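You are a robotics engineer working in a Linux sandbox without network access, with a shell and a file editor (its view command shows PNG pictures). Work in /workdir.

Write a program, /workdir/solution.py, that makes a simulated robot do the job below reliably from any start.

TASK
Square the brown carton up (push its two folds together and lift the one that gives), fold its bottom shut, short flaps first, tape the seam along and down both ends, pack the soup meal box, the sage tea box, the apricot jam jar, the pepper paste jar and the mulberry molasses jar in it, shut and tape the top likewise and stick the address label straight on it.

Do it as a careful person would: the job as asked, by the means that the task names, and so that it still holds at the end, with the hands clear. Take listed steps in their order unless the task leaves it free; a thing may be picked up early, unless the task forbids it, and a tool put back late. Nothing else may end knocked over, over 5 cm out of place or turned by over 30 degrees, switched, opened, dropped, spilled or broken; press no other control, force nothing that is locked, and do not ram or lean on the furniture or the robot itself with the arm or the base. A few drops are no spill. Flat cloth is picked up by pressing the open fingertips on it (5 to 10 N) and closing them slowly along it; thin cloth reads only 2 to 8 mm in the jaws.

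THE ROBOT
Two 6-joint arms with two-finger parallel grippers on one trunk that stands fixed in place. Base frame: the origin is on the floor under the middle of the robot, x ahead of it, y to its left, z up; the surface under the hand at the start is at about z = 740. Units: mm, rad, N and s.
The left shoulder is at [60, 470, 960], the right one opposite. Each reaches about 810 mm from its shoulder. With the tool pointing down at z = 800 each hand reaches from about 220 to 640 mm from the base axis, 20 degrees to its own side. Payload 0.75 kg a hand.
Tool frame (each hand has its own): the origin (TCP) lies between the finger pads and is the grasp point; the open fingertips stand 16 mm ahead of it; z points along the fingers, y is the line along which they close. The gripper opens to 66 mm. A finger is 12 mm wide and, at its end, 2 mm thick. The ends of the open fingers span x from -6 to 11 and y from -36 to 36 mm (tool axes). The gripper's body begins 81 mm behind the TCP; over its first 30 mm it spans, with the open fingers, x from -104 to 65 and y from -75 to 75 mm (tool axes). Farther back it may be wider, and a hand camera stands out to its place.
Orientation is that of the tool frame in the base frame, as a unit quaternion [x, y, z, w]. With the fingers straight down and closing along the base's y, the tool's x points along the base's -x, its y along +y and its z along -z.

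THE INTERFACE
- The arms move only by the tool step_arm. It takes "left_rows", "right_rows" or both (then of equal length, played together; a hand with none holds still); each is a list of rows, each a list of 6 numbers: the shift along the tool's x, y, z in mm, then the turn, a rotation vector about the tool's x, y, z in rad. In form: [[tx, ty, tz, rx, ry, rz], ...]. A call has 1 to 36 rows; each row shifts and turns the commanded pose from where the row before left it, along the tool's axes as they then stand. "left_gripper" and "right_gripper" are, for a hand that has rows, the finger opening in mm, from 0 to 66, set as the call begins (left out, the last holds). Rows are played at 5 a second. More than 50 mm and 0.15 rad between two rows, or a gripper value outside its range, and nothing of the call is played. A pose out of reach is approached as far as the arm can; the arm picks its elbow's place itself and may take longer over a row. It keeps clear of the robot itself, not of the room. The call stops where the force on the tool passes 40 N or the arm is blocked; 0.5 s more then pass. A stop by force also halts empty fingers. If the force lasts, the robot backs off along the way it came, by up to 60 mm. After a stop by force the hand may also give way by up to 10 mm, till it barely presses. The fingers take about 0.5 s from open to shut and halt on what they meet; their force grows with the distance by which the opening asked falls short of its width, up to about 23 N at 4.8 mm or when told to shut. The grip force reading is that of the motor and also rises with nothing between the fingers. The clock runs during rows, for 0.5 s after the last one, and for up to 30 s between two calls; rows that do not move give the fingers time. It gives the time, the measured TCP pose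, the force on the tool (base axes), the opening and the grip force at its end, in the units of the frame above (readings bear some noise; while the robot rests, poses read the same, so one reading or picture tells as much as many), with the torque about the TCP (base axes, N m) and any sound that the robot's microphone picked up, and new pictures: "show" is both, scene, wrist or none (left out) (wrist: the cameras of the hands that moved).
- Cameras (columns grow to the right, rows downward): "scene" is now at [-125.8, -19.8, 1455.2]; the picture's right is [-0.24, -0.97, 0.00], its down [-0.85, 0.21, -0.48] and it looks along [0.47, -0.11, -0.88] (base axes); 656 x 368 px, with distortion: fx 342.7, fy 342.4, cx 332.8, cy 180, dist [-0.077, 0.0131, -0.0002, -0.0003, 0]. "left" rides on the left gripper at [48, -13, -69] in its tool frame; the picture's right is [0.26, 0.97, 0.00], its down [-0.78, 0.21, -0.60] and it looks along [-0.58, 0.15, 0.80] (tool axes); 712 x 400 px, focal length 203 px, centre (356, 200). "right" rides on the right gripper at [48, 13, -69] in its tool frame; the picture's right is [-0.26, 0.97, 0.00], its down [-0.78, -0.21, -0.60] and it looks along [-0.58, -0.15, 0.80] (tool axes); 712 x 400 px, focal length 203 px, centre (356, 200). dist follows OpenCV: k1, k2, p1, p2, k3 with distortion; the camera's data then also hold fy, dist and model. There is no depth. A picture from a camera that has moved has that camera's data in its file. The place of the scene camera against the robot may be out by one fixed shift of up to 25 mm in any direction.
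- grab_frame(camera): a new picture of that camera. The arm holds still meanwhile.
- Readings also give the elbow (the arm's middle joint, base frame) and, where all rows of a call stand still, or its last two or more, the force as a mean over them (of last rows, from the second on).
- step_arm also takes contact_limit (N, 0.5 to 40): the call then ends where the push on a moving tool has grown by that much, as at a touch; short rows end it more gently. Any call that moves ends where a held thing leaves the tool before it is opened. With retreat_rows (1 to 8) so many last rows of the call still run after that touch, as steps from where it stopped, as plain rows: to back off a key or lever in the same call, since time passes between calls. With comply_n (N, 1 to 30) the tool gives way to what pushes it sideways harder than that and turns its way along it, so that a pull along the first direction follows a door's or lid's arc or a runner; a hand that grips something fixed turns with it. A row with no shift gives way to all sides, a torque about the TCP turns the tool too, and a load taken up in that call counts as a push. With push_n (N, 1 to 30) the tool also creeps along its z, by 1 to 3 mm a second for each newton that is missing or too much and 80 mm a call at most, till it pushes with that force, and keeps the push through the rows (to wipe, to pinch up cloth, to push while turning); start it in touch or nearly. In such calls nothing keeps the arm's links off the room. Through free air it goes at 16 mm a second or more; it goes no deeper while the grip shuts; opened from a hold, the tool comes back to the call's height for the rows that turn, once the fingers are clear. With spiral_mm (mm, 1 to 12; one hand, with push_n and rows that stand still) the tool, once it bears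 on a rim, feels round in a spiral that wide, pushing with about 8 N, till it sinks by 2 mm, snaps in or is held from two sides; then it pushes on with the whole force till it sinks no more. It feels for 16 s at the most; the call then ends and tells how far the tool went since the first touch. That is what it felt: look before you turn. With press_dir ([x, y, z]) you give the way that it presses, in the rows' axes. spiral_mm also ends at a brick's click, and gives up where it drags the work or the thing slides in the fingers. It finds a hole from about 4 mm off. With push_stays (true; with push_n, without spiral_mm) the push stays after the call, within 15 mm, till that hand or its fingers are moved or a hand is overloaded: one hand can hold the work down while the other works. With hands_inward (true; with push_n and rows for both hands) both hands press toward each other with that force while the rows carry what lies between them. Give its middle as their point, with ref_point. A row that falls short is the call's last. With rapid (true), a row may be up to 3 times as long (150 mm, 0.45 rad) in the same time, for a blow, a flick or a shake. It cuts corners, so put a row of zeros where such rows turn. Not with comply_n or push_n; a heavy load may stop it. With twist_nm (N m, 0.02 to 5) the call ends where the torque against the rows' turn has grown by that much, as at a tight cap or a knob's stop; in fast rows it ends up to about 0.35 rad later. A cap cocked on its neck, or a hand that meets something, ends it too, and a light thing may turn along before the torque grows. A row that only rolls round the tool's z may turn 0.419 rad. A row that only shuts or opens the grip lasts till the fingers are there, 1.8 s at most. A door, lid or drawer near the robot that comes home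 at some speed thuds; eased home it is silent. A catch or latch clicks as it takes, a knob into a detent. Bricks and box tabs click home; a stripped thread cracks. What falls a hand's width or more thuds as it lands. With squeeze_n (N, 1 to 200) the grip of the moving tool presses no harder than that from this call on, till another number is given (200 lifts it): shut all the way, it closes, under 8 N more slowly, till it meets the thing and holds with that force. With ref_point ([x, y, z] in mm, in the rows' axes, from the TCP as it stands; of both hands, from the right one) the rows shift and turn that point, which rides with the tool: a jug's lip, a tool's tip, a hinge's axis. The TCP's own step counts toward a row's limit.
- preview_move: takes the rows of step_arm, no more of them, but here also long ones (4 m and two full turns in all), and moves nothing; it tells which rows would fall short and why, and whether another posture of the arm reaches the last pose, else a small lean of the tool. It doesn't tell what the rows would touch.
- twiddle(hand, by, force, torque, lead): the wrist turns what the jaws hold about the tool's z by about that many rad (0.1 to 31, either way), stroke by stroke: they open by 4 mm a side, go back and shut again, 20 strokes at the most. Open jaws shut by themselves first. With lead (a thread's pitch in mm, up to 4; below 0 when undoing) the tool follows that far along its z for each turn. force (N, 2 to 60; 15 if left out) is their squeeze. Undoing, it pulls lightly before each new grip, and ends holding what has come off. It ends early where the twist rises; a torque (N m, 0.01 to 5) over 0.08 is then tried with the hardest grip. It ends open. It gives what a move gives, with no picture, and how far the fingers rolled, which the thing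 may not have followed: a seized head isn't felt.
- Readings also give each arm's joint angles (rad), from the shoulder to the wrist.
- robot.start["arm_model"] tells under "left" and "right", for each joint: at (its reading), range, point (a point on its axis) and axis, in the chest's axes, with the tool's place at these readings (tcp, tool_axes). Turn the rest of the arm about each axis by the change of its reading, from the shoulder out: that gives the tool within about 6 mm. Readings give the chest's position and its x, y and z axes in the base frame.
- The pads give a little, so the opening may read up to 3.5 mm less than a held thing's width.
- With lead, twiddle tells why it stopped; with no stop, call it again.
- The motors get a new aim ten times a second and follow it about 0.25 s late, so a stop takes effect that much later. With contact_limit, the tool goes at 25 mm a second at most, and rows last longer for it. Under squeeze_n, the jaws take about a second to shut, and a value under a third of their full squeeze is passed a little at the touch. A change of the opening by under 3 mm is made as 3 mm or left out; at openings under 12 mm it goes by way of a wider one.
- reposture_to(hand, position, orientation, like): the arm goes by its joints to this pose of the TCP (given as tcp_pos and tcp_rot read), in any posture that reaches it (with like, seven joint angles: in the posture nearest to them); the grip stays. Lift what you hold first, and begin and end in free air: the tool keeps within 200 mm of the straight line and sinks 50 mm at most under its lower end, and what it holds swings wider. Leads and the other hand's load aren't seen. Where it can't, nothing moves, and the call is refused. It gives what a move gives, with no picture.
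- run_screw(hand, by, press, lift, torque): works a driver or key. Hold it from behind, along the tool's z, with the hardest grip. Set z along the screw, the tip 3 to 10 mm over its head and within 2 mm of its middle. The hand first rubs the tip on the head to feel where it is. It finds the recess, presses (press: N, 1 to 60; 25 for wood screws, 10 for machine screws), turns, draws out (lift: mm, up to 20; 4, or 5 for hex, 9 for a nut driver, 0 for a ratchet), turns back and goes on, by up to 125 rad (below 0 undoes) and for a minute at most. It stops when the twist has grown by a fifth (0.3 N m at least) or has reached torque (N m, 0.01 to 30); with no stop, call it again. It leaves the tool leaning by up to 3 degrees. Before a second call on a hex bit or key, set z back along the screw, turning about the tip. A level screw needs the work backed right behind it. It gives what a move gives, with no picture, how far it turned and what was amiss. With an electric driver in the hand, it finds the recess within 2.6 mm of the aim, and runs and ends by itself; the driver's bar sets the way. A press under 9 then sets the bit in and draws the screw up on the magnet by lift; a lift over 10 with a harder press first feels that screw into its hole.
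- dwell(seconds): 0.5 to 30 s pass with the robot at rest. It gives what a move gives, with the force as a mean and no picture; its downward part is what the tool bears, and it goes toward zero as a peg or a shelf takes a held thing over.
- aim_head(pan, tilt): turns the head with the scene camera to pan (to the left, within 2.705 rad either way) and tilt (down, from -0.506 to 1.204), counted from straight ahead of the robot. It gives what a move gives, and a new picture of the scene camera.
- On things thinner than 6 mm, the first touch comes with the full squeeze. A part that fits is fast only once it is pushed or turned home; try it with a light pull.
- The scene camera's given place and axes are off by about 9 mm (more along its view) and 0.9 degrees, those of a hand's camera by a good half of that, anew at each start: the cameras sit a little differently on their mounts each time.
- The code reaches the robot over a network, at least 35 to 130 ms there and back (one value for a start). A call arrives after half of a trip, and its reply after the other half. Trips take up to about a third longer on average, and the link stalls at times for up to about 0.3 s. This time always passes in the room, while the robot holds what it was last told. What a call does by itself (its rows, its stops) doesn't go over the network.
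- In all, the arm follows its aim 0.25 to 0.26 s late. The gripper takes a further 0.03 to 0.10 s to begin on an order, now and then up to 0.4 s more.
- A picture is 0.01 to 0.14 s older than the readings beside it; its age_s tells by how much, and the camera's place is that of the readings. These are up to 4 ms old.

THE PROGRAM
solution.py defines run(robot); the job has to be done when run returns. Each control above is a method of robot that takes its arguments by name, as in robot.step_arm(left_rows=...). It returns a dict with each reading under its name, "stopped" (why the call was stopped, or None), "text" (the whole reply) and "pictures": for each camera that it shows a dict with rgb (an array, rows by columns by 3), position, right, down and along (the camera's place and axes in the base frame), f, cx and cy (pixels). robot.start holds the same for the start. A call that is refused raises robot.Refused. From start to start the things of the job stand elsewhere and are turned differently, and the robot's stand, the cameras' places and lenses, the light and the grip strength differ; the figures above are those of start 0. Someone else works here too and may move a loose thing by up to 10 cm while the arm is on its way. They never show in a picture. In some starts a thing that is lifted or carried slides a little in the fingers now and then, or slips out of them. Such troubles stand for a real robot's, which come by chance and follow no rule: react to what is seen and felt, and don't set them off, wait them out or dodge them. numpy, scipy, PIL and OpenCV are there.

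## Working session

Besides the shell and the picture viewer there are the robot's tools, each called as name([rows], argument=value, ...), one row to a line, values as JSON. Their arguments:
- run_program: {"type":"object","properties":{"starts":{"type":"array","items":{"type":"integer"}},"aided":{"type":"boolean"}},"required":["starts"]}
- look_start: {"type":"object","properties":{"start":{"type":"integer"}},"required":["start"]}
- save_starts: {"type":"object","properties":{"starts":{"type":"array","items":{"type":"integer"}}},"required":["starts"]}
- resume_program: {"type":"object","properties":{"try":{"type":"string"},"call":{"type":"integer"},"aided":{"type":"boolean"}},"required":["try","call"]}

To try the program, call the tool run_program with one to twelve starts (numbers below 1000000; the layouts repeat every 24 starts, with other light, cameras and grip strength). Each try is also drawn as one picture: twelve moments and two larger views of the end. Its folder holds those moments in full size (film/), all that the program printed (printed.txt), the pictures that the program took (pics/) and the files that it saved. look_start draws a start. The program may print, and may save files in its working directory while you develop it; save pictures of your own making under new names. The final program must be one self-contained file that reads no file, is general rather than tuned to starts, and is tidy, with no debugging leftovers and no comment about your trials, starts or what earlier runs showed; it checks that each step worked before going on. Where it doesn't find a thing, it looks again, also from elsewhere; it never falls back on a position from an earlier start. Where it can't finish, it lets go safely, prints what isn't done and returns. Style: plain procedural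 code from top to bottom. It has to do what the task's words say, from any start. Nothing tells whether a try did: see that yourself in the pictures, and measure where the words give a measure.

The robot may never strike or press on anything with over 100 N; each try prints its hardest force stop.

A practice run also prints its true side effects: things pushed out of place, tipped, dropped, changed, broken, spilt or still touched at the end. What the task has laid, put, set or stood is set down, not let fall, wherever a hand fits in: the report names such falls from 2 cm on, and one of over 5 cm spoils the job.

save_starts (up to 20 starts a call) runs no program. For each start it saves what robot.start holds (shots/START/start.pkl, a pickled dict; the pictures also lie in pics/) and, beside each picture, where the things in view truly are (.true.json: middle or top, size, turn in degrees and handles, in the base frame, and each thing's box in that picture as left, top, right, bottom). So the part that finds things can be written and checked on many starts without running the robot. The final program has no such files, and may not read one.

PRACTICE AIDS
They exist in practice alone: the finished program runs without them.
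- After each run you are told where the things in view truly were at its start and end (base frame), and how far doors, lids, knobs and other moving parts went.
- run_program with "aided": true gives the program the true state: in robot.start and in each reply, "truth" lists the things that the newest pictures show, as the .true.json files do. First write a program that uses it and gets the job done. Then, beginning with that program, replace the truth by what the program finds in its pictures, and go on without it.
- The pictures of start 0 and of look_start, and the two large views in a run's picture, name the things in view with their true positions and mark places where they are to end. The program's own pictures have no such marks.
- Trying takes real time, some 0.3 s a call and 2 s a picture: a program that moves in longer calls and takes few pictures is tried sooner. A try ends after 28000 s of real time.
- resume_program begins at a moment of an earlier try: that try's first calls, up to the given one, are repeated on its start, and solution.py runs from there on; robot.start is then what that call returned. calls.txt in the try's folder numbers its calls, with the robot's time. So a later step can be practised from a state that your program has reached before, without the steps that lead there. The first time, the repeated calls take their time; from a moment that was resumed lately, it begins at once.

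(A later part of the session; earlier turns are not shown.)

```bash
cd /workdir; wc -l src/*.py; cat src/c_survey.py
```

```text
  397 src/a_base.py
  231 src/b_see.py
  215 src/c_survey.py
   61 src/d_carton.py
  255 src/d_goods.py
  194 src/e_erect.py
  127 src/f_close.py
  238 src/g_gun.py
  134 src/g_tape.py
   52 src/h_pack.py
  129 src/i_label.py
   64 src/z_run.py
 2097 total


# ---------------------------------------------------------------- survey and calibration

# The flat carton about the middle of its lower long wall; its folds lie at y = 110 and y = -260.
FLAT = np.concatenate([prism(oblong((-127.5, 127.5), (-108, 111), TABLE + 1), 3.5),
                       prism(oblong((-127.5, 127.5), (-261, -42), TABLE + 9.5), 3.5),
                       [oblong((-124, 124), (-42, 111), TABLE + 9) + np.outer((3, 3, -2.5, -2.5), (0, 0, 1))],
                       [oblong((-124, 124), (-261, -108), TABLE + 4) + np.outer((3.5, 3.5, -3, -3), (0, 0, 1))]])
# The red parts of the lying tape gun about the middle of its handle.
GUN = np.concatenate([prism(oblong((-64, 65), (-12.5, 8.5), TABLE + 16), 27.5),
                      prism(circle(36, TABLE + 52.5) + vec(126, 25, 0), 3)])
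LABEL = np.array([oblong((-57.5, 57.5), (-38.5, 38.5), TABLE + 75)])
LID = prism(circle(26, TABLE + 50), 11)
GOODS = {'soup meal box': (52, 85, 28), 'sage tea box': (50, 80, 26), 'apricot jam jar': (52, 52, 61),
         'pepper paste jar': (52, 52, 61), 'mulberry molasses jar': (52, 52, 61)}
BOXES, JARS = list(GOODS)[:2], list(GOODS)[2:]


def shape_of(name):
    """The faces and the colour by which a thing is measured."""
    if name in JARS:
        return LID, GOLD
    if name in GOODS:
        width, length, height = GOODS[name]
        box = prism(oblong((-width / 2, width / 2), (-length / 2, length / 2), TABLE), height)
        return box, SAGE if 'tea' in name else CREAM
    return {'flat carton': (FLAT, CARD), 'tape gun': (GUN, RED), 'label': (LABEL, PAPER)}[name]


def measure(view, name, guess):
    """x, y and yaw of a thing that is roughly at guess; None if its outline is not there."""
    faces, colour = shape_of(name)
    place, share = fit(lambda f: [(view, placed(faces, *f), colour)], guess, (12, 12, 0.1 if name in JARS else 8),
                       (5, 4, 3) if view.shot.name == 'scene' and name in GOODS else (14, 7, 3))
    return place if share > 0.3 else None


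def find_flat_carton(view):
    places, rgb = plan(view, TABLE + 8)
    (x, y, yaw), score = best_place(places, shows(rgb, CARD), (254, 372), range(-60, 61, 5))
    return measure(view, 'flat carton', (x - 75 * sin(yaw), y + 75 * cos(yaw), yaw)) if score > 0.4 else None


def find_gun(view):
    places, rgb = plan(view, TABLE + 40)
    guess, score = best_place(places, shows(rgb, RED), (130, 26), range(-60, 61, 5))
    return measure(view, 'tape gun', guess) if score > 0.4 else None


def find_label(view):
    places, rgb = plan(view, TABLE + 75, (560, 80), (160, 300))
    paper = cv2.morphologyEx(np.uint8(shows(rgb, PAPER)), cv2.MORPH_CLOSE, np.ones((7, 7)))
    guess, score = best_place(places, paper - 1.0 * shows(rgb, BLACK), (114, 76), range(-60, 61, 5))
    return measure(view, 'label', guess) if score > 0.7 else None


def find_leaflet(view):
    """The room behind the foot of the stand-up leaflet."""
    places, rgb = plan(view, TABLE, (720, -130), (190, 600))
    paper = cv2.morphologyEx(np.uint8(shows(rgb, PAPER)), cv2.MORPH_CLOSE, np.ones((9, 25))) > 0
    foot = paper[10:] & ~paper[:-10] & np.roll(paper, -30, 0)[10:]
    (x, y, yaw), _ = best_place(places[10:], foot, (20, 280), range(-40, 41, 4))
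    return block((x + 60 * cos(yaw), y + 60 * sin(yaw)), yaw, (70, 165), TABLE + 230)


def find_table(view):
    """The x of the table's front edge and the y of its left edge."""
    places, rgb = plan(view, TABLE - 25, (300, -100), (150, 350))  # the head sees the top's front face too
    front = places[np.argmax(shows(rgb, GREEN).mean(1) > 0.25), 0, 0]
    places, rgb = plan(view, TABLE, (460, 490), (120, 130))
    green = np.median(rgb[..., 1] / (rgb[..., 0] + 1), axis=0)
    return front, places[0, 3 + np.argmax(green[:-6] - green[6:]), 1]


def find_good(view, name, near=None, but=()):
    """x, y and yaw of a box, or of any jar, that stands on the table outside the blocks in but; or None."""
    size = GOODS[name]
    level = TABLE + (size[2] - 2 if name in JARS else size[2] / 2 + 4)
    places, rgb = plan(view, level, *([(450, 190), (220, 370)] if near is None else [near[:2], (140, 140)]))
    if name in JARS:
        worth = 1.0 * shows(rgb, GOLD)
    else:
        sage = shows(rgb, SAGE)
        by_sage = cv2.blur(np.float32(sage), (23, 23)) > 0.07
        worth = 1.0 * (sage | shows(rgb, CREAM) | shows(rgb, WHITE)) * (by_sage if 'tea' in name else ~by_sage)
    worth[(places[..., 0] < state.table_front - 5) | (places[..., 1] > state.table_left + 10)] = 0
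    for thing in but:
        worth[beside(places, thing) < 0] = 0
    for _ in range(3):
        guess, score = best_place(places, worth, size[:2], [0] if name in JARS else range(-90, 90, 10))
        place = measure(view, name, guess) if score > 0.35 else None
        if place is not None:
            return place
        worth[np.linalg.norm(places[..., :2] - guess[:2], axis=-1) < 35] = 0
    return None


def jar_tint(view, place):
    """How much redder and yellower than grey the filling of a jar is."""
    toward = heading(view.position[:2] - place[:2])
    spots = [[vec(*place[:2], TABLE + z) + 25 * rot_z(toward + a)[:, 0] for a in range(-60, 61, 8)] for z in range(8, 44, 3)]
    red, green, blue = colours(view, project(view, np.array(spots))).reshape(-1, 3).T
    tints = np.column_stack([red - green, green - blue]) / (red + green + blue + 20)[:, None]
    return tints[np.argsort(tints @ vec(1, -0.6))[-15:]].mean(0)


def note_place(name, place):
    """Enter where a thing stands, and the room that it takes."""
    state.places[name] = x, y, yaw = place = vec(*place)
    if name in GOODS:
        state.things[name] = block(place, yaw, vec(*GOODS[name][:2]) / 2, TABLE + GOODS[name][2])
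    else:
        middle, half, top = {'flat carton': ((0, -75), (128, 187), 8), 'tape gun': ((90, 17), (155, 63), 58),
                             'label': ((15, 0), (72, 60), 76)}[name]
        state.things[name] = block(placed(vec(*middle, 0), x, y, yaw), yaw, half, TABLE + top)


def views_from_elsewhere():
    """A picture from the head, and then more from other places for as long as they are asked for."""
    yield look()
    for pan, tilt in ((0.1, 0.9), (-0.55, 0.9), (-0.25, 0.93)):
        call('aim_head', pan=pan, tilt=tilt)
        yield look()
    for hand, y in (('left', 250), ('left', 20), ('right', -450)):
        travel(hand, looking(hand, vec(340, y + 60 * SIDE[hand], 1060), vec(460, y, TABLE), vec(1, 0, 0)))
        view = look(hand)
        park(hand)
        yield view


def find_anywhere(name, finder):
    """Look from one place after another till a thing is found."""
    for view in views_from_elsewhere():
        place = finder(view)
        if place is not None:
            note_place(name, place)
            return place
    raise Trouble(f'the {name} is nowhere to be seen')


def survey():
    """Find the carton, the gun, the label and the goods."""
    finders = {'flat carton': find_flat_carton, 'tape gun': find_gun, 'label': find_label}
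    for view in views_from_elsewhere():
        if 'leaflet' not in state.things:
            state.things['leaflet'] = find_leaflet(view)
            state.table_front, state.table_left = find_table(view)
        for name in [*finders, *JARS, 'sage tea box', 'soup meal box']:
            if name not in state.places:
                known = [thing for other, thing in state.things.items() if other != 'unknown']
                place = finders[name](view) if name in finders else find_good(view, name, but=known)
                if place is not None:
                    note_place(name, place)
        missing = [name for name in [*finders, *GOODS] if name not in state.places]
        if not missing:
            break
    else:
        raise Trouble(f'the {missing[0]} is nowhere to be seen')
    del state.things['unknown']
    state.gun_home = state.places['tape gun']
    jars = sorted((state.places[name] for name in JARS), key=lambda place: jar_tint(view, place)[0])
    jars[1:] = sorted(jars[1:], key=lambda place: heading(jar_tint(view, place)))
    for name, place in zip(reversed(JARS), jars):
        note_place(name, place)


def viewpoints(hand, target, count):
    """Postures that show the target to a hand's camera and differ as much as they can."""
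    choices = []
    for x, y, z, up in itertools.product(range(230, 500, 60), range(-560, 261, 80), (930, 1000, 1070), range(0, 360, 45)):
        distance = np.linalg.norm(vec(x, y, z) - target)
        if distance < min(2 * (z - TABLE), 420 + 40 * SIDE[hand]):
            pose = looking(hand, vec(x, y, z), target, rot_z(up)[:, 0])
            joints, points = inverse(hand, pose), hull(pose)
            if (joint_room(joints) > 0.25 and joints[4] > 0.4 and abs(joints[3]) < 1.5
                    and points[:, 2].min() > TABLE + 140 and 150 < points[:, 0].min() and points[:, 0].max() < 560):
                choices.append(joints)
    chosen = choices[:1]
    while len(chosen) < count:
        gaps = np.linalg.norm((np.array(choices)[:, None] - chosen) * vec(2, 2, 2, 1.5, 2, 0.7), axis=2)
        chosen.append(choices[gaps.min(1).argmax()])
    return sorted(chosen, key=lambda joints: joints[5])


def calibrate():
    """Work out how the arms' readings and the cameras' given places are off, from views of the flat carton."""
    for view in views_from_elsewhere():
        place = find_flat_carton(view)
        if place is None:
            continue
        shots = [view.shot]
        for hand in SIDE:
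            for joints in viewpoints(hand, placed(vec(0, -75, TABLE), *place), 7):
                travel(hand, forward(hand, joints))
                shots.append(look(hand).shot)
            park(hand)
        if fit_errors(shots, place):
            state.aim = {hand: pose_now(hand) for hand in SIDE}
            return
    raise Trouble('the flat carton is nowhere to be seen')


def fit_errors(shots, place):
    """Adjust the joints' zeros and the cameras' mounts till all pictures agree on the flat carton; tells if they do."""
    def model(figures):
        state.errors = dict(zip(('scene', 'left', 'right'), np.split(figures[3:], (7, 19))))
        return [(camera(shot), placed(FLAT, *figures[:3]), CARD) for shot in shots]

    arm = (0.02, 0.015, 0.015, 0.05, 0.035, 0.035, 4, 4, 5, 0.006, 0.006, 0.006)
    figures, share = fit(model, (*place, *np.zeros(31)), (25, 25, 3, 10, 10, 12, 0.01, 0.01, 0.01, 0.015, *arm, *arm),
                         (36, 20, 10, 5, 3, 3))
    note('calibration', share)
    model(figures * (share > 0.6))
    return share > 0.6
```

```bash
cd /workdir; cat src/d_goods.py; cat src/z_run.py
```

```text
# ---------------------------------------------------------------- picking and placing

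PITCHES = 0, 10, 20, 30, 40, -10, -20
PACKING_ROOM = block((350, -22), 0, (140, 175), TABLE + 150)  # what the open carton takes up while it is packed


def holding_pose(name, x, y, floor, yaw, pitch):
    """The hand's pose round one of the goods that stands at x, y on a floor."""
    return vec(x, y, floor + (50 if name in JARS else 25 + 16 * (cos(pitch) - 1) + 6 * abs(sin(pitch)))), facing(yaw, pitch)


def merit(hand, name, pose):
    """How much room the open hand has on its way in to a pose; negative if it cannot get there."""
    way = [backed(pose, by) for by in (0, 30, 60, 100)]
    if not reachable(hand, way + [raised(pose, 120)]):
        return -100
    joints = inverse(hand, pose)
    return min(22, *(clearance(hull(step), [name]) for step in way)) - 2 * abs(joints[3]) - abs(joints[5])


def grasp_yaws(name):
    return range(-180, 180, 15) if name in JARS else state.places[name][2] + vec(-90, 90)


def best_grasp(hand, name, pitches):
    """The merit, yaw and pitch of the best way to take a thing."""
    x, y, _ = state.places[name]
    return max((merit(hand, name, holding_pose(name, x, y, TABLE, yaw, pitch)) - 0.15 * abs(pitch - pitches[0]), yaw, pitch)
               for pitch in pitches for yaw in grasp_yaws(name))


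def packing_pitch(name):
    return 5 if name in JARS else 20


def packing_merit(name, x, y, yaw):
    """The merit of taking one of the goods from a place when the open carton stands ready for it."""
    pose = holding_pose(name, x, y, TABLE, yaw, packing_pitch(name))
    return min(merit('left', name, pose), gap(hull(pose), PACKING_ROOM))


def other_things(name):
    return [thing for other, thing in state.things.items() if other != name]


def find_again(name):
    """Look all over the table for one of the goods that is not where it was; tells if it is there."""
    park('left', 'right')
    for view in views_from_elsewhere():
        place = find_good(view, name, but=other_things(name))
        if place is not None:
            note_place(name, place)
            return True
    return False


def review_goods():
    """With the hands parked, note where any of the goods has got to that is no longer where it was."""
    def moved(place):
        return place is None or np.linalg.norm(place[:2] - state.places[name][:2]) > 25

    view = look()
    for name in GOODS:
        if name in state.things and moved(measure(view, name, state.places[name])):
            place = find_good(view, name, state.places[name], other_things(name))
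            if place is not None and moved(place):
                note('      review', name, state.places[name].round(), place.round())
                note_place(name, place)


def is_holding(hand, name):
    return abs(opening(hand) - GOODS[name][0] + 1) < 5


def close_look(hand, name):
    """Measure one of the goods under the hand, from other places too if glare or a finger spoils the view."""
    place = find_good(look(hand), name, state.places[name], other_things(name))
    for pose in [shifted(state.aim[hand], state.aim[hand][1] @ vec(x, 0, -25)) for x in (45, -45)]:
        if place is None and reachable(hand, [pose]) and clearance(hull(pose)) > 10:
            go(hand, pose)
            place = find_good(look(hand), name, state.places[name], other_things(name))
    return place


def pick_up(hand, name, pitches):
    """Take one of the goods off the table; tells the pitch at which it is held, or None if it cannot be had."""
    for _ in range(5):
        worth, yaw, pitch = best_grasp(hand, name, pitches)
        if worth < -5:
            return None
        was = state.places[name]
        travel(hand, backed(holding_pose(name, *was[:2], TABLE, yaw, pitch), 100))
        if opening(hand) < 64:
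            set_grip(hand, 66)
        place = close_look(hand, name)
        if place is None:
            find_again(name)
            continue
        note_place(name, place)
        turn = 0 if name in JARS else wrap(place[2] - was[2], 180)
        pose = holding_pose(name, *place[:2], TABLE, yaw + turn, pitch)
        if np.linalg.norm(place[:2] - was[:2]) > 20 or abs(turn) > 15 or not reachable(hand, [pose], room=0.03):
            continue
        go(hand, backed(pose, 45), step=25)
        settle(hand)
        go(hand, backed(pose, 38), step=5)
        go(hand, pose, step=5, contact_limit=12)
        if state.aim[hand][0][2] < pose[0][2] + 9:
            set_grip(hand, 0)
            if is_holding(hand, name):
                state.load[hand] = 1.5 if name in JARS else 0.5, (0, 0, 0)
                return pitch
            set_grip(hand, 66)
        go(hand, backed(pose, 100), step=20)
    raise Trouble(f'the {name} cannot be picked up')


def carry(hand, name, pose):
    """Take what the hand holds to just above a pose, no higher than need be; tells if it is still held."""
    start, joints = pose_now(hand), joints_now(hand)
    load = circle(28, -50) if name in JARS else circle(48, -20)
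    turn = wrap(heading(pose[1][:, 1]) - heading(start[1][:, 1]))
    for first, height, whole in itertools.product((220, 80), range(30, 220, 15), (turn, turn - 360 * np.sign(turn))):
        way = [(vec(*(start[0] + part * (pose[0] - start[0]))[:2], start[0][2] + min(height, first + 300 * part)),
                rot_z(part * whole) @ start[1]) for part in np.linspace(0, 1, 25)]
        way[-1] = way[-1][0], pose[1]
        if (way[-1][0][2] > pose[0][2] + 25 and reachable(hand, way, joints, 0.03)
                and min(clearance(np.vstack([hull(step, 52), step[0] + load]), [name]) for step in way) > 10):
            go(hand, way, step=25)
            return is_holding(hand, name)
    raise Trouble(f'there is no way to carry the {name}')


def set_down(hand, pose):
    """Lower what the hand holds to a pose, let go and withdraw."""
    go(hand, raised(pose, 24), step=15)
    settle(hand)
    go(hand, raised(pose, 16), step=4)
    go(hand, raised(pose, -2), step=4, contact_limit=8)
    state.load[hand] = NO_LOAD
    set_grip(hand, 62)
    go(hand, raised(state.aim[hand], 75), step=15)


def elbow_room(name, place, things):
    """How far one of the goods would stand from these things and from the table's edges."""
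    width, length, _ = GOODS[name]
    ring = placed(np.array([(x * width / 2, y * length / 2, 0) for x in (-1, 0, 1) for y in (-1, -0.5, 0, 0.5, 1)]), *place)
    edges = place[0] - state.table_front - 25, state.table_left - 45 - place[1]
    return min(*edges, *(beside(ring, thing).min() for thing in things))


def parking_place(hand, name, pitch, xs, ys):
    """x, y and the hand's yaw at a place, far left if it can be, where one of the goods is easy to put and to take."""
    things = other_things(name) + [block(state.places[box], state.places[box][2], (62, 15), 0)
                                   for box in BOXES if box != name and box in state.things]
    best = -5, *state.places[name][:2], heading(pose_now(hand)[1][:, 1]) - 90
    for x, y in sorted(itertools.product(xs, ys), key=lambda spot: -SIDE[hand] * spot[1] - 0.3 * spot[0]):
        for yaw in (-90, -60, -30, 0, -120, 30, -150, 60, 180, 90):
            room = elbow_room(name, (x, y, yaw + 90), things)
            if room > max(6, best[0]):
                pose = holding_pose(name, x, y, TABLE, yaw, pitch)
                later = packing_merit(name, x, y, yaw) if hand == 'left' else merit('left', name, pose) + 10
                best = max(best, (min(merit(hand, name, pose), max(later, 0), room), x, y, yaw))
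        if best[0] > 14:
            break
    return best[1:]


def shift_good(hand, name):
    """Move one of the goods out of the way: the left hand to the left, the right hand to where the left can take it."""
    pitch = pick_up(hand, name, PITCHES)
    if pitch is not None:
        area = ((range(260, 581 if name in JARS else 521, 20), np.arange(state.table_left - 62, 212, -15)) if hand == 'left'
                else (range(280, 501, 20), range(-40, 201, 20)))
        x, y, yaw = parking_place(hand, name, pitch, *area)
        pose = holding_pose(name, x, y, TABLE, yaw, pitch)
        if carry(hand, name, pose):
            set_down(hand, pose)
            note_place(name, (x, y, yaw + 90))
        else:
            find_again(name)


def drag_box(name):
    """Draw a box that the jaws cannot get round to a freer place, with the fingertips on its top; tells if there is one."""
    def ease(shift):
        state.places[name] = place + shift
        rooms = [elbow_room(name, place + part * shift, other_things(name)) for part in np.linspace(0, 1, 9)]
        return best_grasp('left', name, PITCHES)[0] if min(rooms) > min(rooms[0], 8) - 2 else -100

    def way(axes):
        return [tip_at(vec(*(place + part * shift)[:2], TABLE + GOODS[name][2]), axes) for part in (0, 0.3, 0.6, 1)]

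    def room(axes):
        if not reachable('left', way(axes) + [raised(way(axes)[0], 100)]):
            return -100
        return min(20, *(clearance(hull(pose, 0), [name]) for pose in way(axes)))

    place = state.places[name]
    shift = max((length * rot_z(angle)[:, 0] for length in (45, 90) for angle in range(0, 360, 30)), key=ease)
    axes = max((facing(yaw, pitch) for pitch in (10, 30, 50) for yaw in (-30, -60, 0, -90, 30, -120, 60)), key=room)
    hopeless = ease(shift) < -3 or room(axes) < 0
    state.places[name] = place
    if hopeless:
        return False
    travel('left', raised(way(axes)[0], 100))
    set_grip('left', 66)
    place = close_look('left', name)
    if place is None:
        find_again(name)
        return True
    go('left', raised(way(axes)[0], 60), grip=0, step=12)
    height = touch_down('left', way(axes)[0])
    go('left', [pressing('left', raised(pose, height), 2 * unit(shift) + vec(0, 0, -5)) for pose in way(axes)], step=8)
    go('left', [raised(pose_now('left'), height) for height in (10, 90)], step=12)
    note_place(name, place + shift)
    return True


def make_way(name, stuck=()):
    """Move one of the goods to a better place or, if it cannot be moved, the neighbour that hems it in."""
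    def gain(other):
        thing = state.things.pop(other)
        worth = best_grasp('left', name, PITCHES)[0]
        state.things[other] = thing
        return worth - 0.05 * np.linalg.norm((state.places[other] - state.places[name])[:2])

    hands = ['left'] if 'carton' in state.things else SIDE
    hand = next((hand for hand in hands if best_grasp(hand, name, PITCHES)[0] > -3), None)
    others = [other for other in GOODS if other in state.things and other not in (name, *stuck)]
    if hand:
        shift_good(hand, name)
    elif not (name in BOXES and drag_box(name)) and others:
        return make_way(max(others, key=gain), (name, *stuck))
    park(hand or 'left')
    review_goods()


def clear_goods():
    """Move the goods out of the way of the work on the carton, to where the left hand can take them."""
    for _ in range(14):
        astray = [name for name in GOODS if state.places[name][1] < 208]
        hemmed = [name for name in GOODS
                  if max(packing_merit(name, *state.places[name][:2], yaw) for yaw in grasp_yaws(name)) < 2]
        if not astray + hemmed:
            break
        was = dict(state.places)
        make_way(max(astray or hemmed[:1], key=lambda name: best_grasp('left', name, PITCHES)[0]))
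        if not astray and all(np.abs(state.places[name] - was[name]).max() < 10 for name in GOODS):
            break
    if astray:
        raise Trouble('the goods cannot be moved out of the way')


# ---------------------------------------------------------------- the job

def start_up(robot):
    state.robot, state.reply, state.places, state.gains = robot, robot.start, {}, {}
    state.sounds = ''
    state.things = {'unknown': block((450, 0), 0, (250, 900), TABLE + 80), 'stand': block((100, 0), 0, (100, 700), 835)}
    state.errors = {'scene': np.zeros(7), 'left': np.zeros(12), 'right': np.zeros(12)}
    state.aim, state.order, state.senses, state.trim, state.load = {}, {}, {}, {}, {}
    for hand in SIDE:
        state.aim[hand], state.order[hand], state.load[hand] = pose_now(hand), pose_reading(hand), NO_LOAD
        state.senses[hand], state.trim[hand] = np.zeros(6), np.zeros(6)


def get_ready():
    park('left', 'right')
    call('aim_head', pan=-0.25, tilt=0.93)


def stand_bottom_up():
    stand_up(BOTTOM_RIM, max(345, state.table_front + 92), -198)


def stand_top_up():
    stand_up(TOP_RIM, np.clip(state.table_front + 90, 348, 366), -26)


def let_go():
    """Put down what the hands hold and take them clear."""
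    for hand in SIDE:
        with contextlib.suppress(Trouble, state.robot.Refused):
            if state.load[hand][0] == GUN_WEIGHT:
                go(hand, raised(pose_now(hand), np.clip(1150 - pose_now(hand)[0][2], 0, 120)), step=15)
                put_gun_back()
        with contextlib.suppress(Trouble, state.robot.Refused):
            if state.load[hand][0]:
                go(hand, raised(pose_now(hand), TABLE + 20 - pose_now(hand)[0][2]), step=5, contact_limit=8)
        state.load[hand] = NO_LOAD
        call('step_arm', **{hand + '_rows': [[0] * 6] * 3 + [[0, 0, -20, 0, 0, 0]] * 4, hand + '_gripper': 66})


# What a step is there for, the step, and its arguments.
JOB = [
    ('find the things', get_ready), ('find the things', calibrate), ('find the things', survey),
    ('make room for the carton', clear_goods),
    ('square the carton up', square_up), ('square the carton up', stand_bottom_up),
    ('fold the bottom shut', fold_shut, BOTTOM_RIM), ('tape the bottom', tape, BOTTOM_RIM),
    ('turn the carton over', turn_over), ('turn the carton over', stand_top_up), ('spread the top flaps', spread_flaps),
    *((f'pack the {name}', pack, name) for name in GOODS),
    ('shut the top', slide_carton, ['left'], TOP_RIM, -180, SPREAD), ('shut the top', fold_shut, TOP_RIM),
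    ('tape the top', tape, TOP_RIM), ('stick the label on', stick_label)]


def run(robot):
    start_up(robot)
    for done, (_, step, *arguments) in enumerate(JOB):
        try:
            step(*arguments)
        except Exception as trouble:  # whatever it is, the hands must let go safely
            let_go()
            print(f'Stopped: {trouble}. Not done:', ', '.join(dict.fromkeys(aim for aim, *_ in JOB[done:])) + '.')
            return
    print('The carton is taped at both ends, packed and labelled.')
```

```bash
cd /workdir; ls runs | tail -8; ls runs/173*14* runs/173*14*/pics | head -40; ls shots | tr '\n' ' '; cat dev/harness.py; cat tmp/whole.py
```

```text
171_start74
172_start74
173_start12
173_start13
173_start14
173_start15
173_start16
173_start17
runs/173_start14:
calls.txt
film
film.png
pics
printed.txt
solution.py

runs/173_start14/pics:
000_left.json
000_left.png
000_right.json
000_right.png
000_scene.json
000_scene.png
003_scene.json
003_scene.png
004_scene.json
004_scene.png
007_left.json
007_left.png
011_left.json
011_left.png
014_left.json
014_left.png
018_left.json
018_left.png
021_left.json
021_left.png
025_left.json
025_left.png
028_left.json
028_left.png
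033_right.json
033_right.png
037_right.json
037_right.png
040_right.json
040_right.png
044_right.json
0 1 10 11 2 240 241 242 243 244 245 246 247 248 249 250 251 264 265 266 267 268 269 270 271 272 273 274 275 288 289 290 291 292 293 294 295 296 297 298 299 3 312 313 314 4 5 50 6 7 8 9 """development only: loads src/*.py as one module, logs, checkpoints"""
import sys,glob,os,pickle,json,types,time,traceback,re
import numpy as np, cv2
np.set_printoptions(precision=1,suppress=True,linewidth=220)
def build():
    s=''.join(open(f).read() for f in sorted(glob.glob('/workdir/src/*.py')))
    return re.sub(r'(?m)^ *note\(.*\n','',s.replace('; peek()',''))
m=types.ModuleType('main'); sys.modules['main']=m
for f in sorted(glob.glob('/workdir/src/*.py')): exec(compile(open(f).read(),f,'exec'),m.__dict__)
from main import *
D=types.SimpleNamespace(marks=[],n=0,truth={},fresh=[],verbose=False,log=None)
def T(n): return D.truth[n]
def C(n): return vec(*D.truth[n]['centre'])
def tsum():
    out=[]
    for t in D.fresh:
        n=t['name'].replace('brown carton','C')
        if 'moves' in t:
            if abs(t['now'])>1.5: out.append(n[2:].replace('bottom flap','B').replace('top flap','T').replace(' ','').replace('wall','W').replace('front','f').replace('back','b').replace('left','l').replace('right','r')+'%d'%t['now'])
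        elif n=='C': out.append('C%s y%d t%d'%([int(x) for x in t['centre']],t['yaw'],t['tilt']))
    return ' '.join(sorted(out))
def say(*a):
    print(*a); D.log.write(' '.join(map(str,a))+'\n')
def note(*a): D.log.write(' '.join(map(str,a))+'\n')
class Proxy:
    def __init__(s,r): s.r=r; s.start=r.start; s.Refused=r.Refused
    def __getattr__(s,name):
        def f(**k):
            who=[x.name for x in traceback.extract_stack()[:-1] if '/src/' in x.filename and x.name not in('call','move','go','<lambda>')]
            D.n+=1
            try: r=getattr(s.r,name)(**k)
            except s.r.Refused as e: D.n-=1; note('#%d REFUSED'%D.n,who,str(e)[:200]); raise
            if r.get('truth') is not None and r.get('pictures'):
                D.fresh=r['truth']; D.truth.update({t['name']:t for t in r['truth']})
            rd=r if 'time_s' in r else state.reply
            for c,p in (r.get('pictures') or {}).items():
                cv2.imwrite(f'im/{D.n:03d}{c[0]}.png',p['rgb'][:,:,::-1])
                pickle.dump(dict(data={a:b for a,b in p.items() if a!='rgb'},read={a:b for a,b in rd.items() if a not in('pictures','truth','arm_model')},truth=r.get('truth'),known=dict(D.truth),errors=state.errors,things=state.things,gains=state.gains),open(f'im/{D.n:03d}{c[0]}.pkl','wb'))
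            line='#%d %s'%(D.n,'.'.join(who[-2:]) or name)
            for h in SIDE:
                if h+'_rows' in k or k.get('hand')==h:
                    p=forward(h,np.delete(rd[h+'_joint angles'],2)+state.errors[h][:6])[0]
                    line+=' %s%s F%s w%.0f'%(h[0],p.round().astype(int),np.round(rd[h+'_ft_force']).astype(int),rd[h+'_gripper_width'])
            line+=''.join(' '+l for l in r['text'].split('\n') if l.startswith('heard'))
            if r.get('stopped'): line+=' STOP '+str(r['stopped'])[:70]
            if r.get('pictures'): line+=' '+tsum()
            odd=r.get('stopped') and 'as much as was asked' not in r['text']
            (say if odd or (D.verbose and name!='dwell') else note)(line)
            return r
        return f
def checkpoint(name):
    d={k:v for k,v in vars(state).items() if k not in('robot','reply')}
    pickle.dump(dict(state=d,n=D.n,truth=D.truth,t=state.reply['time_s'],q=np.r_[joint_readings('left'),joint_readings('right')]),open('st/%04d.pkl'%D.n,'wb'))
    note('== %s: call %d'%(name,D.n)); D.marks.append('%s %d'%(name,D.n))
def START(robot): return os.path.basename(os.getcwd()).split('_')[-1]
def begin(robot,verbose=False):
    os.makedirs('im',exist_ok=True); os.makedirs('st',exist_ok=True); D.log=open('log.txt','w',buffering=1); D.verbose=verbose
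    m.start_up(Proxy(robot)); D.n=0
    D.truth={t['name']:t for t in robot.start.get('truth') or []}
    if robot.start['time_s']>0:
        q=np.r_[joint_readings('left'),joint_readings('right')]
        for f in sorted(glob.glob('/workdir/runs/*/st/*.pkl'),reverse=True):
            if int(f.split('/')[3][:3])<79: continue
            s=pickle.load(open(f,'rb'))
            if abs(s['t']-robot.start['time_s'])<4 and ('_'+START(robot)+'/') in f and np.abs(s['q']-q).max()<0.06 and s.get('start',START(robot))==START(robot):
                vars(state).update(s['state']); D.n=s['n']; D.truth=s['truth']
                L=[l.split() for l in open(f.split('/st/')[0]+'/calls.txt') if l[0].isdigit()]
                D.n=int(min(L,key=lambda l:abs(float(l[1])-robot.start['time_s'])+0.001*abs(int(l[0])-s['n']))[0]); return
        raise SystemExit('no checkpoint %s %s %s'%(robot.start['time_s'],q.round(2).tolist(),os.getcwd()))
def steps(*fs):
    for f in fs:
        f,*a=f if isinstance(f,tuple) else (f,)
        t=time.process_time()
        try: f(*a)
        except Exception as e:
            say('FAILED',f.__name__,repr(e),[(x.name,x.lineno) for x in traceback.extract_tb(e.__traceback__)][1:]); checkpoint('failed'); look(); return False
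        checkpoint(f.__name__)
    return True
def away():
    state.robot.r.aim_head(pan=2.6,tilt=-0.4)
def load(f):
    """offline: a saved picture as a view"""
    d=pickle.load(open(f[:-4]+'.pkl','rb')); name={'s':'scene','l':'left','r':'right'}[f[-5]]
    class R:
        def grab_frame(s,camera): return dict(d['read'],pictures={name:dict(d['data'],rgb=cv2.imread(f)[:,:,::-1])})
        def dwell(s,**k): return d['read']
    state.sounds=''; state.robot=R(); state.reply=d['read']; state.errors=d['errors']; state.things=d['things']; D.truth=d['known']; D.fresh=d['truth'] or []
    if d.get('gains'): state.gains=dict(d['gains'])
    elif getattr(D,'dir',None)!=os.path.dirname(f): state.gains={}
    D.dir=os.path.dirname(f)
    return look(name)
def bgr(v): return np.uint8(np.clip(v.shot.rgb[:,:,::-1],0,255)).copy()
def sheet(ims,cols,scale=1,name='/workdir/tmp/m.png'):
    ims=[cv2.resize(i,None,fx=scale,fy=scale,interpolation=cv2.INTER_AREA if scale<1 else cv2.INTER_CUBIC) for i in ims]
    H,Wd=max(i.shape[0] for i in ims),max(i.shape[1] for i in ims); ims=[np.pad(i,((0,H-i.shape[0]),(0,Wd-i.shape[1]),(0,0))) for i in ims]
    ims+=[ims[0]*0]*(-len(ims)%cols); cv2.imwrite(name,np.vstack([np.hstack(ims[i:i+cols]) for i in range(0,len(ims),cols)]))
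def dots(im,v,P,col=(0,255,255),s=1):
    for u in project(v,np.reshape(P,(-1,3)))*s:
        if 0<=u[0]<im.shape[1] and 0<=u[1]<im.shape[0]: im[int(u[1]),int(u[0])]=col
def pics(run,pat='*'): return sorted(glob.glob('/workdir/runs/%s/im/%s.png'%(run,pat)))
def terr():
    """errors of the noted places against the truth"""
    out=[]
    for n,p in state.places.items():
        k={'flat carton':'brown carton','tape gun':'red tape gun','label':'address label'}.get(n,n)
        if k not in D.truth: continue
        t=T(k); c=vec(*(t['handles'][0] if 'gun' in k else t['centre'])); e=p[:2]-c[:2]
        a=wrap(p[2]-t['yaw']-(90 if n in('flat carton','label') else 0),180)
        out.append('%s(%.0f,%.0f%s)'%(n[:4],*e,'' if 'jar' in n else ',%.0f'%a))
    return ' '.join(out)

_move=m.move
def _logged(ways,*a,**k):
    r=_move(ways,*a,**k)
    note('      lag',*[(pose_now(h)[0]-state.aim[h][0]).round().astype(int) for h in ways])
    if getattr(D,'trace',None): D.trace(ways)
    return r
m.move=move=_logged

def cerr():
    """the noted carton place against the truth"""
    F={t['name'][13:]:t for t in D.fresh if t['name'].startswith('brown carton ')}
    if 'inside' in F and D.truth['brown carton'] in D.fresh:
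        t=D.truth['brown carton']; c=vec(*(F['inside']['top'] if t['tilt']>45 else t['centre']))
        return 'cerr %s'%np.round([*(state.carton[:2]-c[:2]),wrap(state.carton[2]-t['yaw']-90,180)],1)
    return 'cerr ?'
_locate=m.locate_carton
def _loc(*a,**k):
    r=_locate(*a,**k); note('      carton',state.carton.round(),'skew %.0f'%r[0],r[1].round(),cerr()); return r
m.locate_carton=locate_carton=_loc

def gun_truth():
    """gun frame at the handle's middle, in the tool, from the truth"""
    t=T('red tape gun'); p,R=pose_now('right')
    hc=R.T@(vec(*t['handles'][0])-p); d=unit(R.T@(vec(*t['centre'])-vec(*t['handles'][0])))
    y=vec(0,1,0); z=unit(np.cross(d,y)); n=np.cross(z,d); a=np.arctan2(17,90.7)
    x=d*np.cos(a)-n*np.sin(a); G=np.column_stack([x,np.cross(z,x),z])
    return hc,G
def gun_say():
    if not any(t['name']=='red tape gun' for t in D.fresh): return 'no gun'
    h,G=gun_truth(); return 'gun %s pitch %.1f give %.1f roller %s'%(h.round(1),np.degrees(np.arctan2(G[0,0],G[2,0])),np.degrees(np.arcsin(G[1,0])),(h+G@ROLLER).round())

def true_carton():
    F={t['name'][13:]:t for t in D.truth.values() if t['name'].startswith('brown carton ')}
    t=T('brown carton'); yaw=wrap(t['yaw']+90,180); c=vec(*t['centre'][:2],0)
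    return vec(*(c+np.sign(state.carton[0]-c[0])*rot_z(yaw)@vec(77,0,0))[:2],yaw)
def gun_trace(rim,both=False):
    def f(ways):
        if len(ways)<2: return
        heard=[l for l in state.reply['text'].split('\n') if l.startswith('heard')]; w=opening('right'); rp=state.reply
        look(); fr=D.fresh
        out='#%d %s'%(D.n,' '.join(heard)[7:])
        if any(t['name']=='red tape gun' for t in D.fresh):
            c=true_carton(); h,G=gun_truth(); p,R=pose_now('right'); Z=rot_z(c[2]); o=Z.T@(p+R@(h+G@ROLLER)-vec(*c[:2],rim)); a=(Z.T@R@G)[:,0]
            gs=gun_seat(*state.gun); e=Z.T@(p+R@(gs[0]+gs[1]@ROLLER)-vec(*state.carton[:2],rim)); e[0]-=state.seam_ahead
            out+=' u%.0f z%.0f x%.0f (thinks %.0f) lean%.0f tilt%.0f give%.0f pitch%.0f'%(-o[1],o[2],o[0],e[0],np.degrees(np.arctan2(a[1],-a[2])),np.degrees(np.arcsin(a[0])),-np.degrees(np.arcsin(G[1,0])),np.degrees(np.arctan2(G[0,0],G[2,0])))
        say(out,' '.join(x for x in tsum().split() if x[:2] in('bB','bT')))
        if both: look('right')
    D.trace=f

m.note=note
m.peek=lambda: look() if D.truth and getattr(D,'peek',True) else None
def FROM(name='get_ready',to=None):
    J=[tuple(j[1:]) for j in m.JOB]; names=[f[0].__name__+''.join('_%s'%str(a)[:4] for a in f[1:2]) for f in J]
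    return J[names.index(name):names.index(to)+1 if to else None]
def adopt(robot,f,n):
    """begin from a moment with no checkpoint, with the state of checkpoint f"""
    os.makedirs('im',exist_ok=True); os.makedirs('st',exist_ok=True); D.log=open('log.txt','w',buffering=1)
    m.start_up(Proxy(robot)); s=pickle.load(open(f,'rb')); vars(state).update(s['state']); D.n=n; D.truth=s['truth']
    for h in SIDE: state.aim[h]=pose_now(h); state.order[h]=forward(h,order_for(h,joints_now(h),0))
import sys; sys.path.insert(0,'/workdir/dev')
from harness import *
def run(robot):
    begin(robot); steps(*FROM()); say(*D.marks)
```

```bash
cd /workdir; cat src/b_see.py
```

```text
# ---------------------------------------------------------------- cameras

TABLE_COLOUR = vec(120, 145, 110)
EDGE_LOSS = 0.5  # pixels by which a thing's colour ends inside its shaded edge


def camera(shot):
    """A picture with its camera's true place, by the calibration in force."""
    if shot.name == 'scene':
        errors = state.errors['scene']
        position, axes, zoom = shot.position + errors[:3], matrix_of(errors[3:6]) @ shot.axes, 1 + errors[6]
    else:
        errors = state.errors[shot.name]
        read, true = forward(shot.name, shot.joints), forward(shot.name, shot.joints + errors[:6])
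        position = true[0] + true[1] @ (read[1].T @ (shot.position - read[0]) + errors[6:9])
        axes, zoom = true[1] @ matrix_of(errors[9:]) @ read[1].T @ shot.axes, 1
    return SimpleNamespace(shot=shot, position=position, axes=axes, focal=shot.focal * zoom)


def look(name='scene'):
    """Take a picture, with its colours brought to a standard light."""
    if name != 'scene':
        call('dwell', seconds=0.5)
    data = call('grab_frame', camera=name)['pictures'][name]
    view = camera(SimpleNamespace(
        name=name, rgb=cv2.GaussianBlur(np.float32(data['rgb']), (0, 0), 0.7),
        joints=None if name == 'scene' else joint_readings(name),
        position=vec(*data['position']), axes=np.column_stack([data['right'], data['down'], data['along']]),
        focal=vec(data['f'], data.get('fy', data['f'])), centre=vec(data['cx'], data['cy']),
        lens=data.get('dist', (0, 0))[:2]))
    if name not in state.gains:
        state.gains[name] = np.float32(TABLE_COLOUR / table_colour(view))
    view.shot.rgb *= state.gains[name]
    restore_red(view.shot.rgb)
    return view


def restore_red(rgb):
    """Strong light burns the red out of pale things: give it back to what is much brighter than the table round it."""
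    table, total = np.float32(shows(rgb, GREEN)), rgb.sum(-1)
    weight, light = (cv2.GaussianBlur(layer, (0, 0), 30) for layer in (table * total ** 2, table * total ** 3))
    glare = np.clip((total * (weight + 1) / (light + 400) - 1.17) / 0.08, 0, 1)
    rgb[..., 0] += glare * np.maximum(rgb[..., 1] - rgb[..., 0], 0)


def table_colour(view):
    spots = np.stack(np.meshgrid(range(300, 620, 8), range(-650, 330, 8), [TABLE]), -1)[:, :, 0]
    rgb = colours(view, project(view, spots)).reshape(-1, 3)
    rgb = rgb[rgb[:, 1] > 0.55 * np.percentile(rgb[:, 1], 90)]
    green = rgb[:, 1] / (rgb[:, 0] + 1)
    return np.median(rgb[green > np.percentile(green, 90) - 0.1], axis=0)


def bulge(view, flat):
    square = np.minimum((flat ** 2).sum(-1, keepdims=True), 3)
    return 1 + square * (view.shot.lens[0] + square * view.shot.lens[1])


def project(view, points):
    local = (points - view.position) @ view.axes
    flat = local[..., :2] / np.maximum(local[..., 2:], 5)
    return flat * bulge(view, flat) * view.focal + view.shot.centre


def on_level(view, pixels, height):
    """Where the rays through these pixels meet a level plane."""
    flat = seen = (pixels - view.shot.centre) / view.focal
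    for _ in range(8):
        flat = seen / bulge(view, flat)
    rays = flat @ view.axes[:, :2].T + view.axes[:, 2]
    return view.position + rays * (height - view.position[2]) / np.minimum(rays[..., 2:], -1e-3)


def colours(view, pixels):
    """The colours at a two-dimensional array of pixels; black outside the picture."""
    return cv2.remap(view.shot.rgb, np.float32(pixels - 0.5), None, cv2.INTER_LINEAR)


def looking(hand, eye, target, up):
    """The pose that has a hand's camera at eye and shows the target beyond the fingertips."""
    s = SIDE[hand]
    along = unit(vec(-0.38, 0.10 * s, 0.92))
    right = unit(np.cross(vec(-0.78, 0.21 * s, -0.60), along))
    ahead = unit(target - eye)
    across = unit(np.cross(up, ahead))
    axes = np.column_stack([across, np.cross(ahead, across), ahead]) @ np.vstack([right, np.cross(along, right), along])
    return eye - axes @ vec(48, -13 * s, -69), axes


# ---------------------------------------------------------------- finding things

def paint(red=(-1, 1), blue=(-1, 1), bright=(0, 9999), contrast=(1, 1, 1)):
    """A class of colours, and the blend of channels in which it stands out from the table."""
    return SimpleNamespace(low=vec(red[0], blue[0], bright[0]), high=vec(red[1], blue[1], bright[1]),
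                           contrast=vec(*contrast))


CARD = paint((0.015, 0.10), (-0.175, -0.06), (130, 700), (1, -0.83, 0))
CARD_IN_ANY_LIGHT = paint((0, 0.16), (-0.22, -0.06), (80, 900), (1, -0.83, 0))
PALE = paint((-0.06, 0.035), (-0.125, 0.05), (200, 9999))
GOLD = paint((0, 0.10), (-0.4, -0.18), contrast=(1, 0, -1.1))
RED = paint((0.21, 1), contrast=(1, -0.83, 0))
TAPE = paint((0.09, 0.2), (-0.4, -0.12), contrast=(1, -0.83, 0))
CREAM = paint((-0.03, 0.025), (-0.125, -0.055), (280, 9999), (1, -0.83, 0))
SAGE = paint((-0.12, -0.02), (-0.4, -0.125), contrast=(0, 0.76, -1))
WHITE = paint((-0.045, 0.02), (-0.075, 0.05), (470, 9999))
PAPER = paint((-0.05, 0.03), (-0.06, 0.05), (430, 9999))
BLACK = paint((-0.05, 0.04), (-0.05, 0.08), (0, 330))
GREEN = paint((-0.1, -0.045), (-0.125, -0.05), (200, 700))


def shows(rgb, colour):
    total = rgb.sum(-1)
    tint = np.stack([(rgb[..., 0] - rgb[..., 1]) / (total + 20), (rgb[..., 2] - rgb[..., 1]) / (total + 20), total], -1)
    return ((tint >= colour.low) & (tint <= colour.high)).all(-1)


def plan(view, height, middle=(450, -130), reach=(300, 680)):
    """The picture as a map of a level plane, 2 mm to a cell: the cells' places and their colours."""
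    x, y = (np.arange(m - r, m + r + 1, 2) for m, r in zip(middle, reach))
    places = np.stack(np.meshgrid(x, y, [height], indexing='ij'), -1)[:, :, 0]
    return places, colours(view, project(view, places))


def best_place(places, worth, size, yaws):
    """Where an oblong covers the most worth and has the least around it: (x, y, yaw) and the score."""
    radius = int(np.hypot(*size) / 4) + 6
    cells = 2.0 * np.stack(np.mgrid[-radius:radius + 1, -radius:radius + 1], -1)
    best = None, -np.inf
    for yaw in yaws:
        outside = (np.abs(cells @ rot_z(yaw)[:2, :2]) - vec(*size) / 2).max(-1)
        core, rim = outside < 0, (outside > 2) & (outside < 10)
        kernel = np.float32(core / core.sum() - 0.5 * rim / rim.sum())
        score = cv2.filter2D(np.float32(worth), -1, kernel, borderType=cv2.BORDER_CONSTANT)
        cell = np.unravel_index(score.argmax(), score.shape)
        if score[cell] > best[1]:
            best = vec(*places[cell][:2], yaw), score[cell]
    return best


def oblong(x, y, z):
    """A level face from the spans of x and y."""
    return np.array([(x[0], y[0], z), (x[1], y[0], z), (x[1], y[1], z), (x[0], y[1], z)], float)


def prism(base, height):
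    """The faces of an upright solid over a convex ring of points."""
    up, ring = vec(0, 0, height), np.vstack([base, base[:1]])
    sides = [(a, b, b + up, a + up) for a, b in itertools.pairwise(ring)]
    return np.array(sides + [ring[[0, k, k + 1, k + 2]] + up for k in range(1, len(base) - 1, 2)])


def circle(radius, z):
    return np.array([(radius * cos(a), radius * sin(a), z) for a in range(0, 360, 20)])


def placed(faces, x, y, yaw=0):
    return faces @ rot_z(yaw).T + vec(x, y, 0)


def silhouette(view, faces, scale=1):
    cover = np.zeros(scale * np.array(view.shot.rgb.shape[:2]), np.uint8)
    for face in project(view, faces):
        cv2.fillConvexPoly(cover, np.int32(np.clip(scale * face, -20000, 20000)), 1)
    return cover


def outline(view, faces):
    """Points on the outline that these faces have in a picture, as blends of their corners."""
    corners, cover = faces.reshape(-1, 3), silhouette(view, faces, 4)
    blends, ways = [], []
    for a in range(len(corners)):
        b = a + 1 if a % 4 < 3 else a - 3
        count = max(1, int(np.linalg.norm(corners[b] - corners[a]) / 8))
        for part in (np.arange(count) + 0.5) / count:
            blends.append(np.bincount([a, b], [1 - part, part], len(corners)))
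            ways.append(corners[b] - corners[a])
    blends = np.array(blends)
    points = blends @ corners
    pixels = project(view, points)
    normals = unit(project(view, points + 0.01 * np.array(ways)) - pixels + 1e-9)[:, ::-1] * vec(1, -1)
    sides = np.float32(4 * (pixels[:, None] + 0.6 * np.stack([normals, -normals], 1)))
    covered = np.int8(cv2.remap(cover, sides, None, cv2.INTER_NEAREST))
    outward = covered[:, 1] - covered[:, 0]
    keep = (outward != 0) & ((points - view.position) @ view.axes[:, 2] > 30)
    return blends[keep], pixels[keep], (normals * outward[:, None])[keep]


def find_edges(view, faces, colour, reach):
    """Look across an outline for where the thing's colour ends; what the robot hides is left out."""
    blends, pixels, outward = outline(view, faces)
    if not len(pixels):
        return SimpleNamespace(blends=blends, pixels=pixels, outward=outward, in_sight=0)
    steps = np.arange(-reach - 3, reach + 4)
    grid = pixels[:, None] + outward[:, None] * steps[:, None]
    rgb = np.mean([colours(view, grid + k * outward[:, None, ::-1] * vec(1, -1)) for k in (-1, 0, 1)], 0)
    level, inside, hidden = rgb @ colour.contrast, shows(rgb, colour), shows(rgb, BLACK) & (colour is not PAPER)
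    drop = level[:, 2:-4] - level[:, 4:-2]
    within, beyond = inside[:, :-6] | inside[:, 1:-5], ~(inside | hidden)[:, 6:]
    score = drop * within * beyond * (1 - 0.3 * np.abs(steps[3:-3]) / reach)
    rows, best = np.arange(len(pixels)), np.clip(score.argmax(1), 1, 2 * reach - 1)
    before, peak, after = (drop[rows, best + k] for k in (-1, 0, 1))
    offset = best - reach + np.clip(0.5 * (before - after) / np.minimum(before - 2 * peak + after, -1e-3), -1, 1)
    found = score[rows, best] > 4
    return SimpleNamespace(blends=blends[found], pixels=(pixels + outward * (offset[:, None] + EDGE_LOSS))[found],
                           outward=outward[found], in_sight=(found | ~hidden.any(1)).sum())


def fit(model, guess, spread, reaches):
    """Adjust a model's figures till its outlines lie on the pictures' edges.

    model(figures) gives a list of (view, faces, colour); spread tells how far each figure may be from
    its guess. The result is the figures and the share of the outlines in sight that lies on an edge.
    """
    figures, spread = vec(*guess), vec(*spread)
    for reach in reaches:
        edges = [find_edges(*part, reach) for part in model(figures)]

        def misses(trial):
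            return np.concatenate([((project(view, edge.blends @ faces.reshape(-1, 3)) - edge.pixels) * edge.outward).sum(1)
                                   for (view, faces, _), edge in zip(model(trial), edges)])

        for _ in range(2):
            miss = misses(figures)
            slopes = np.array([misses(figures + 1e-3 * step) - miss for step in np.diag(spread)]) * 1e3
            weighted = slopes / (1 + (4 * miss / reach) ** 2) / max(1, 0.2 * reach) ** 2
            figures = figures - spread * np.linalg.solve(weighted @ slopes.T + np.eye(len(spread)),
                                                         weighted @ miss + (figures - guess) / spread)
    return figures, (np.abs(misses(figures)) < 0.6 * reach).sum() / max(12, sum(edge.in_sight for edge in edges))
```

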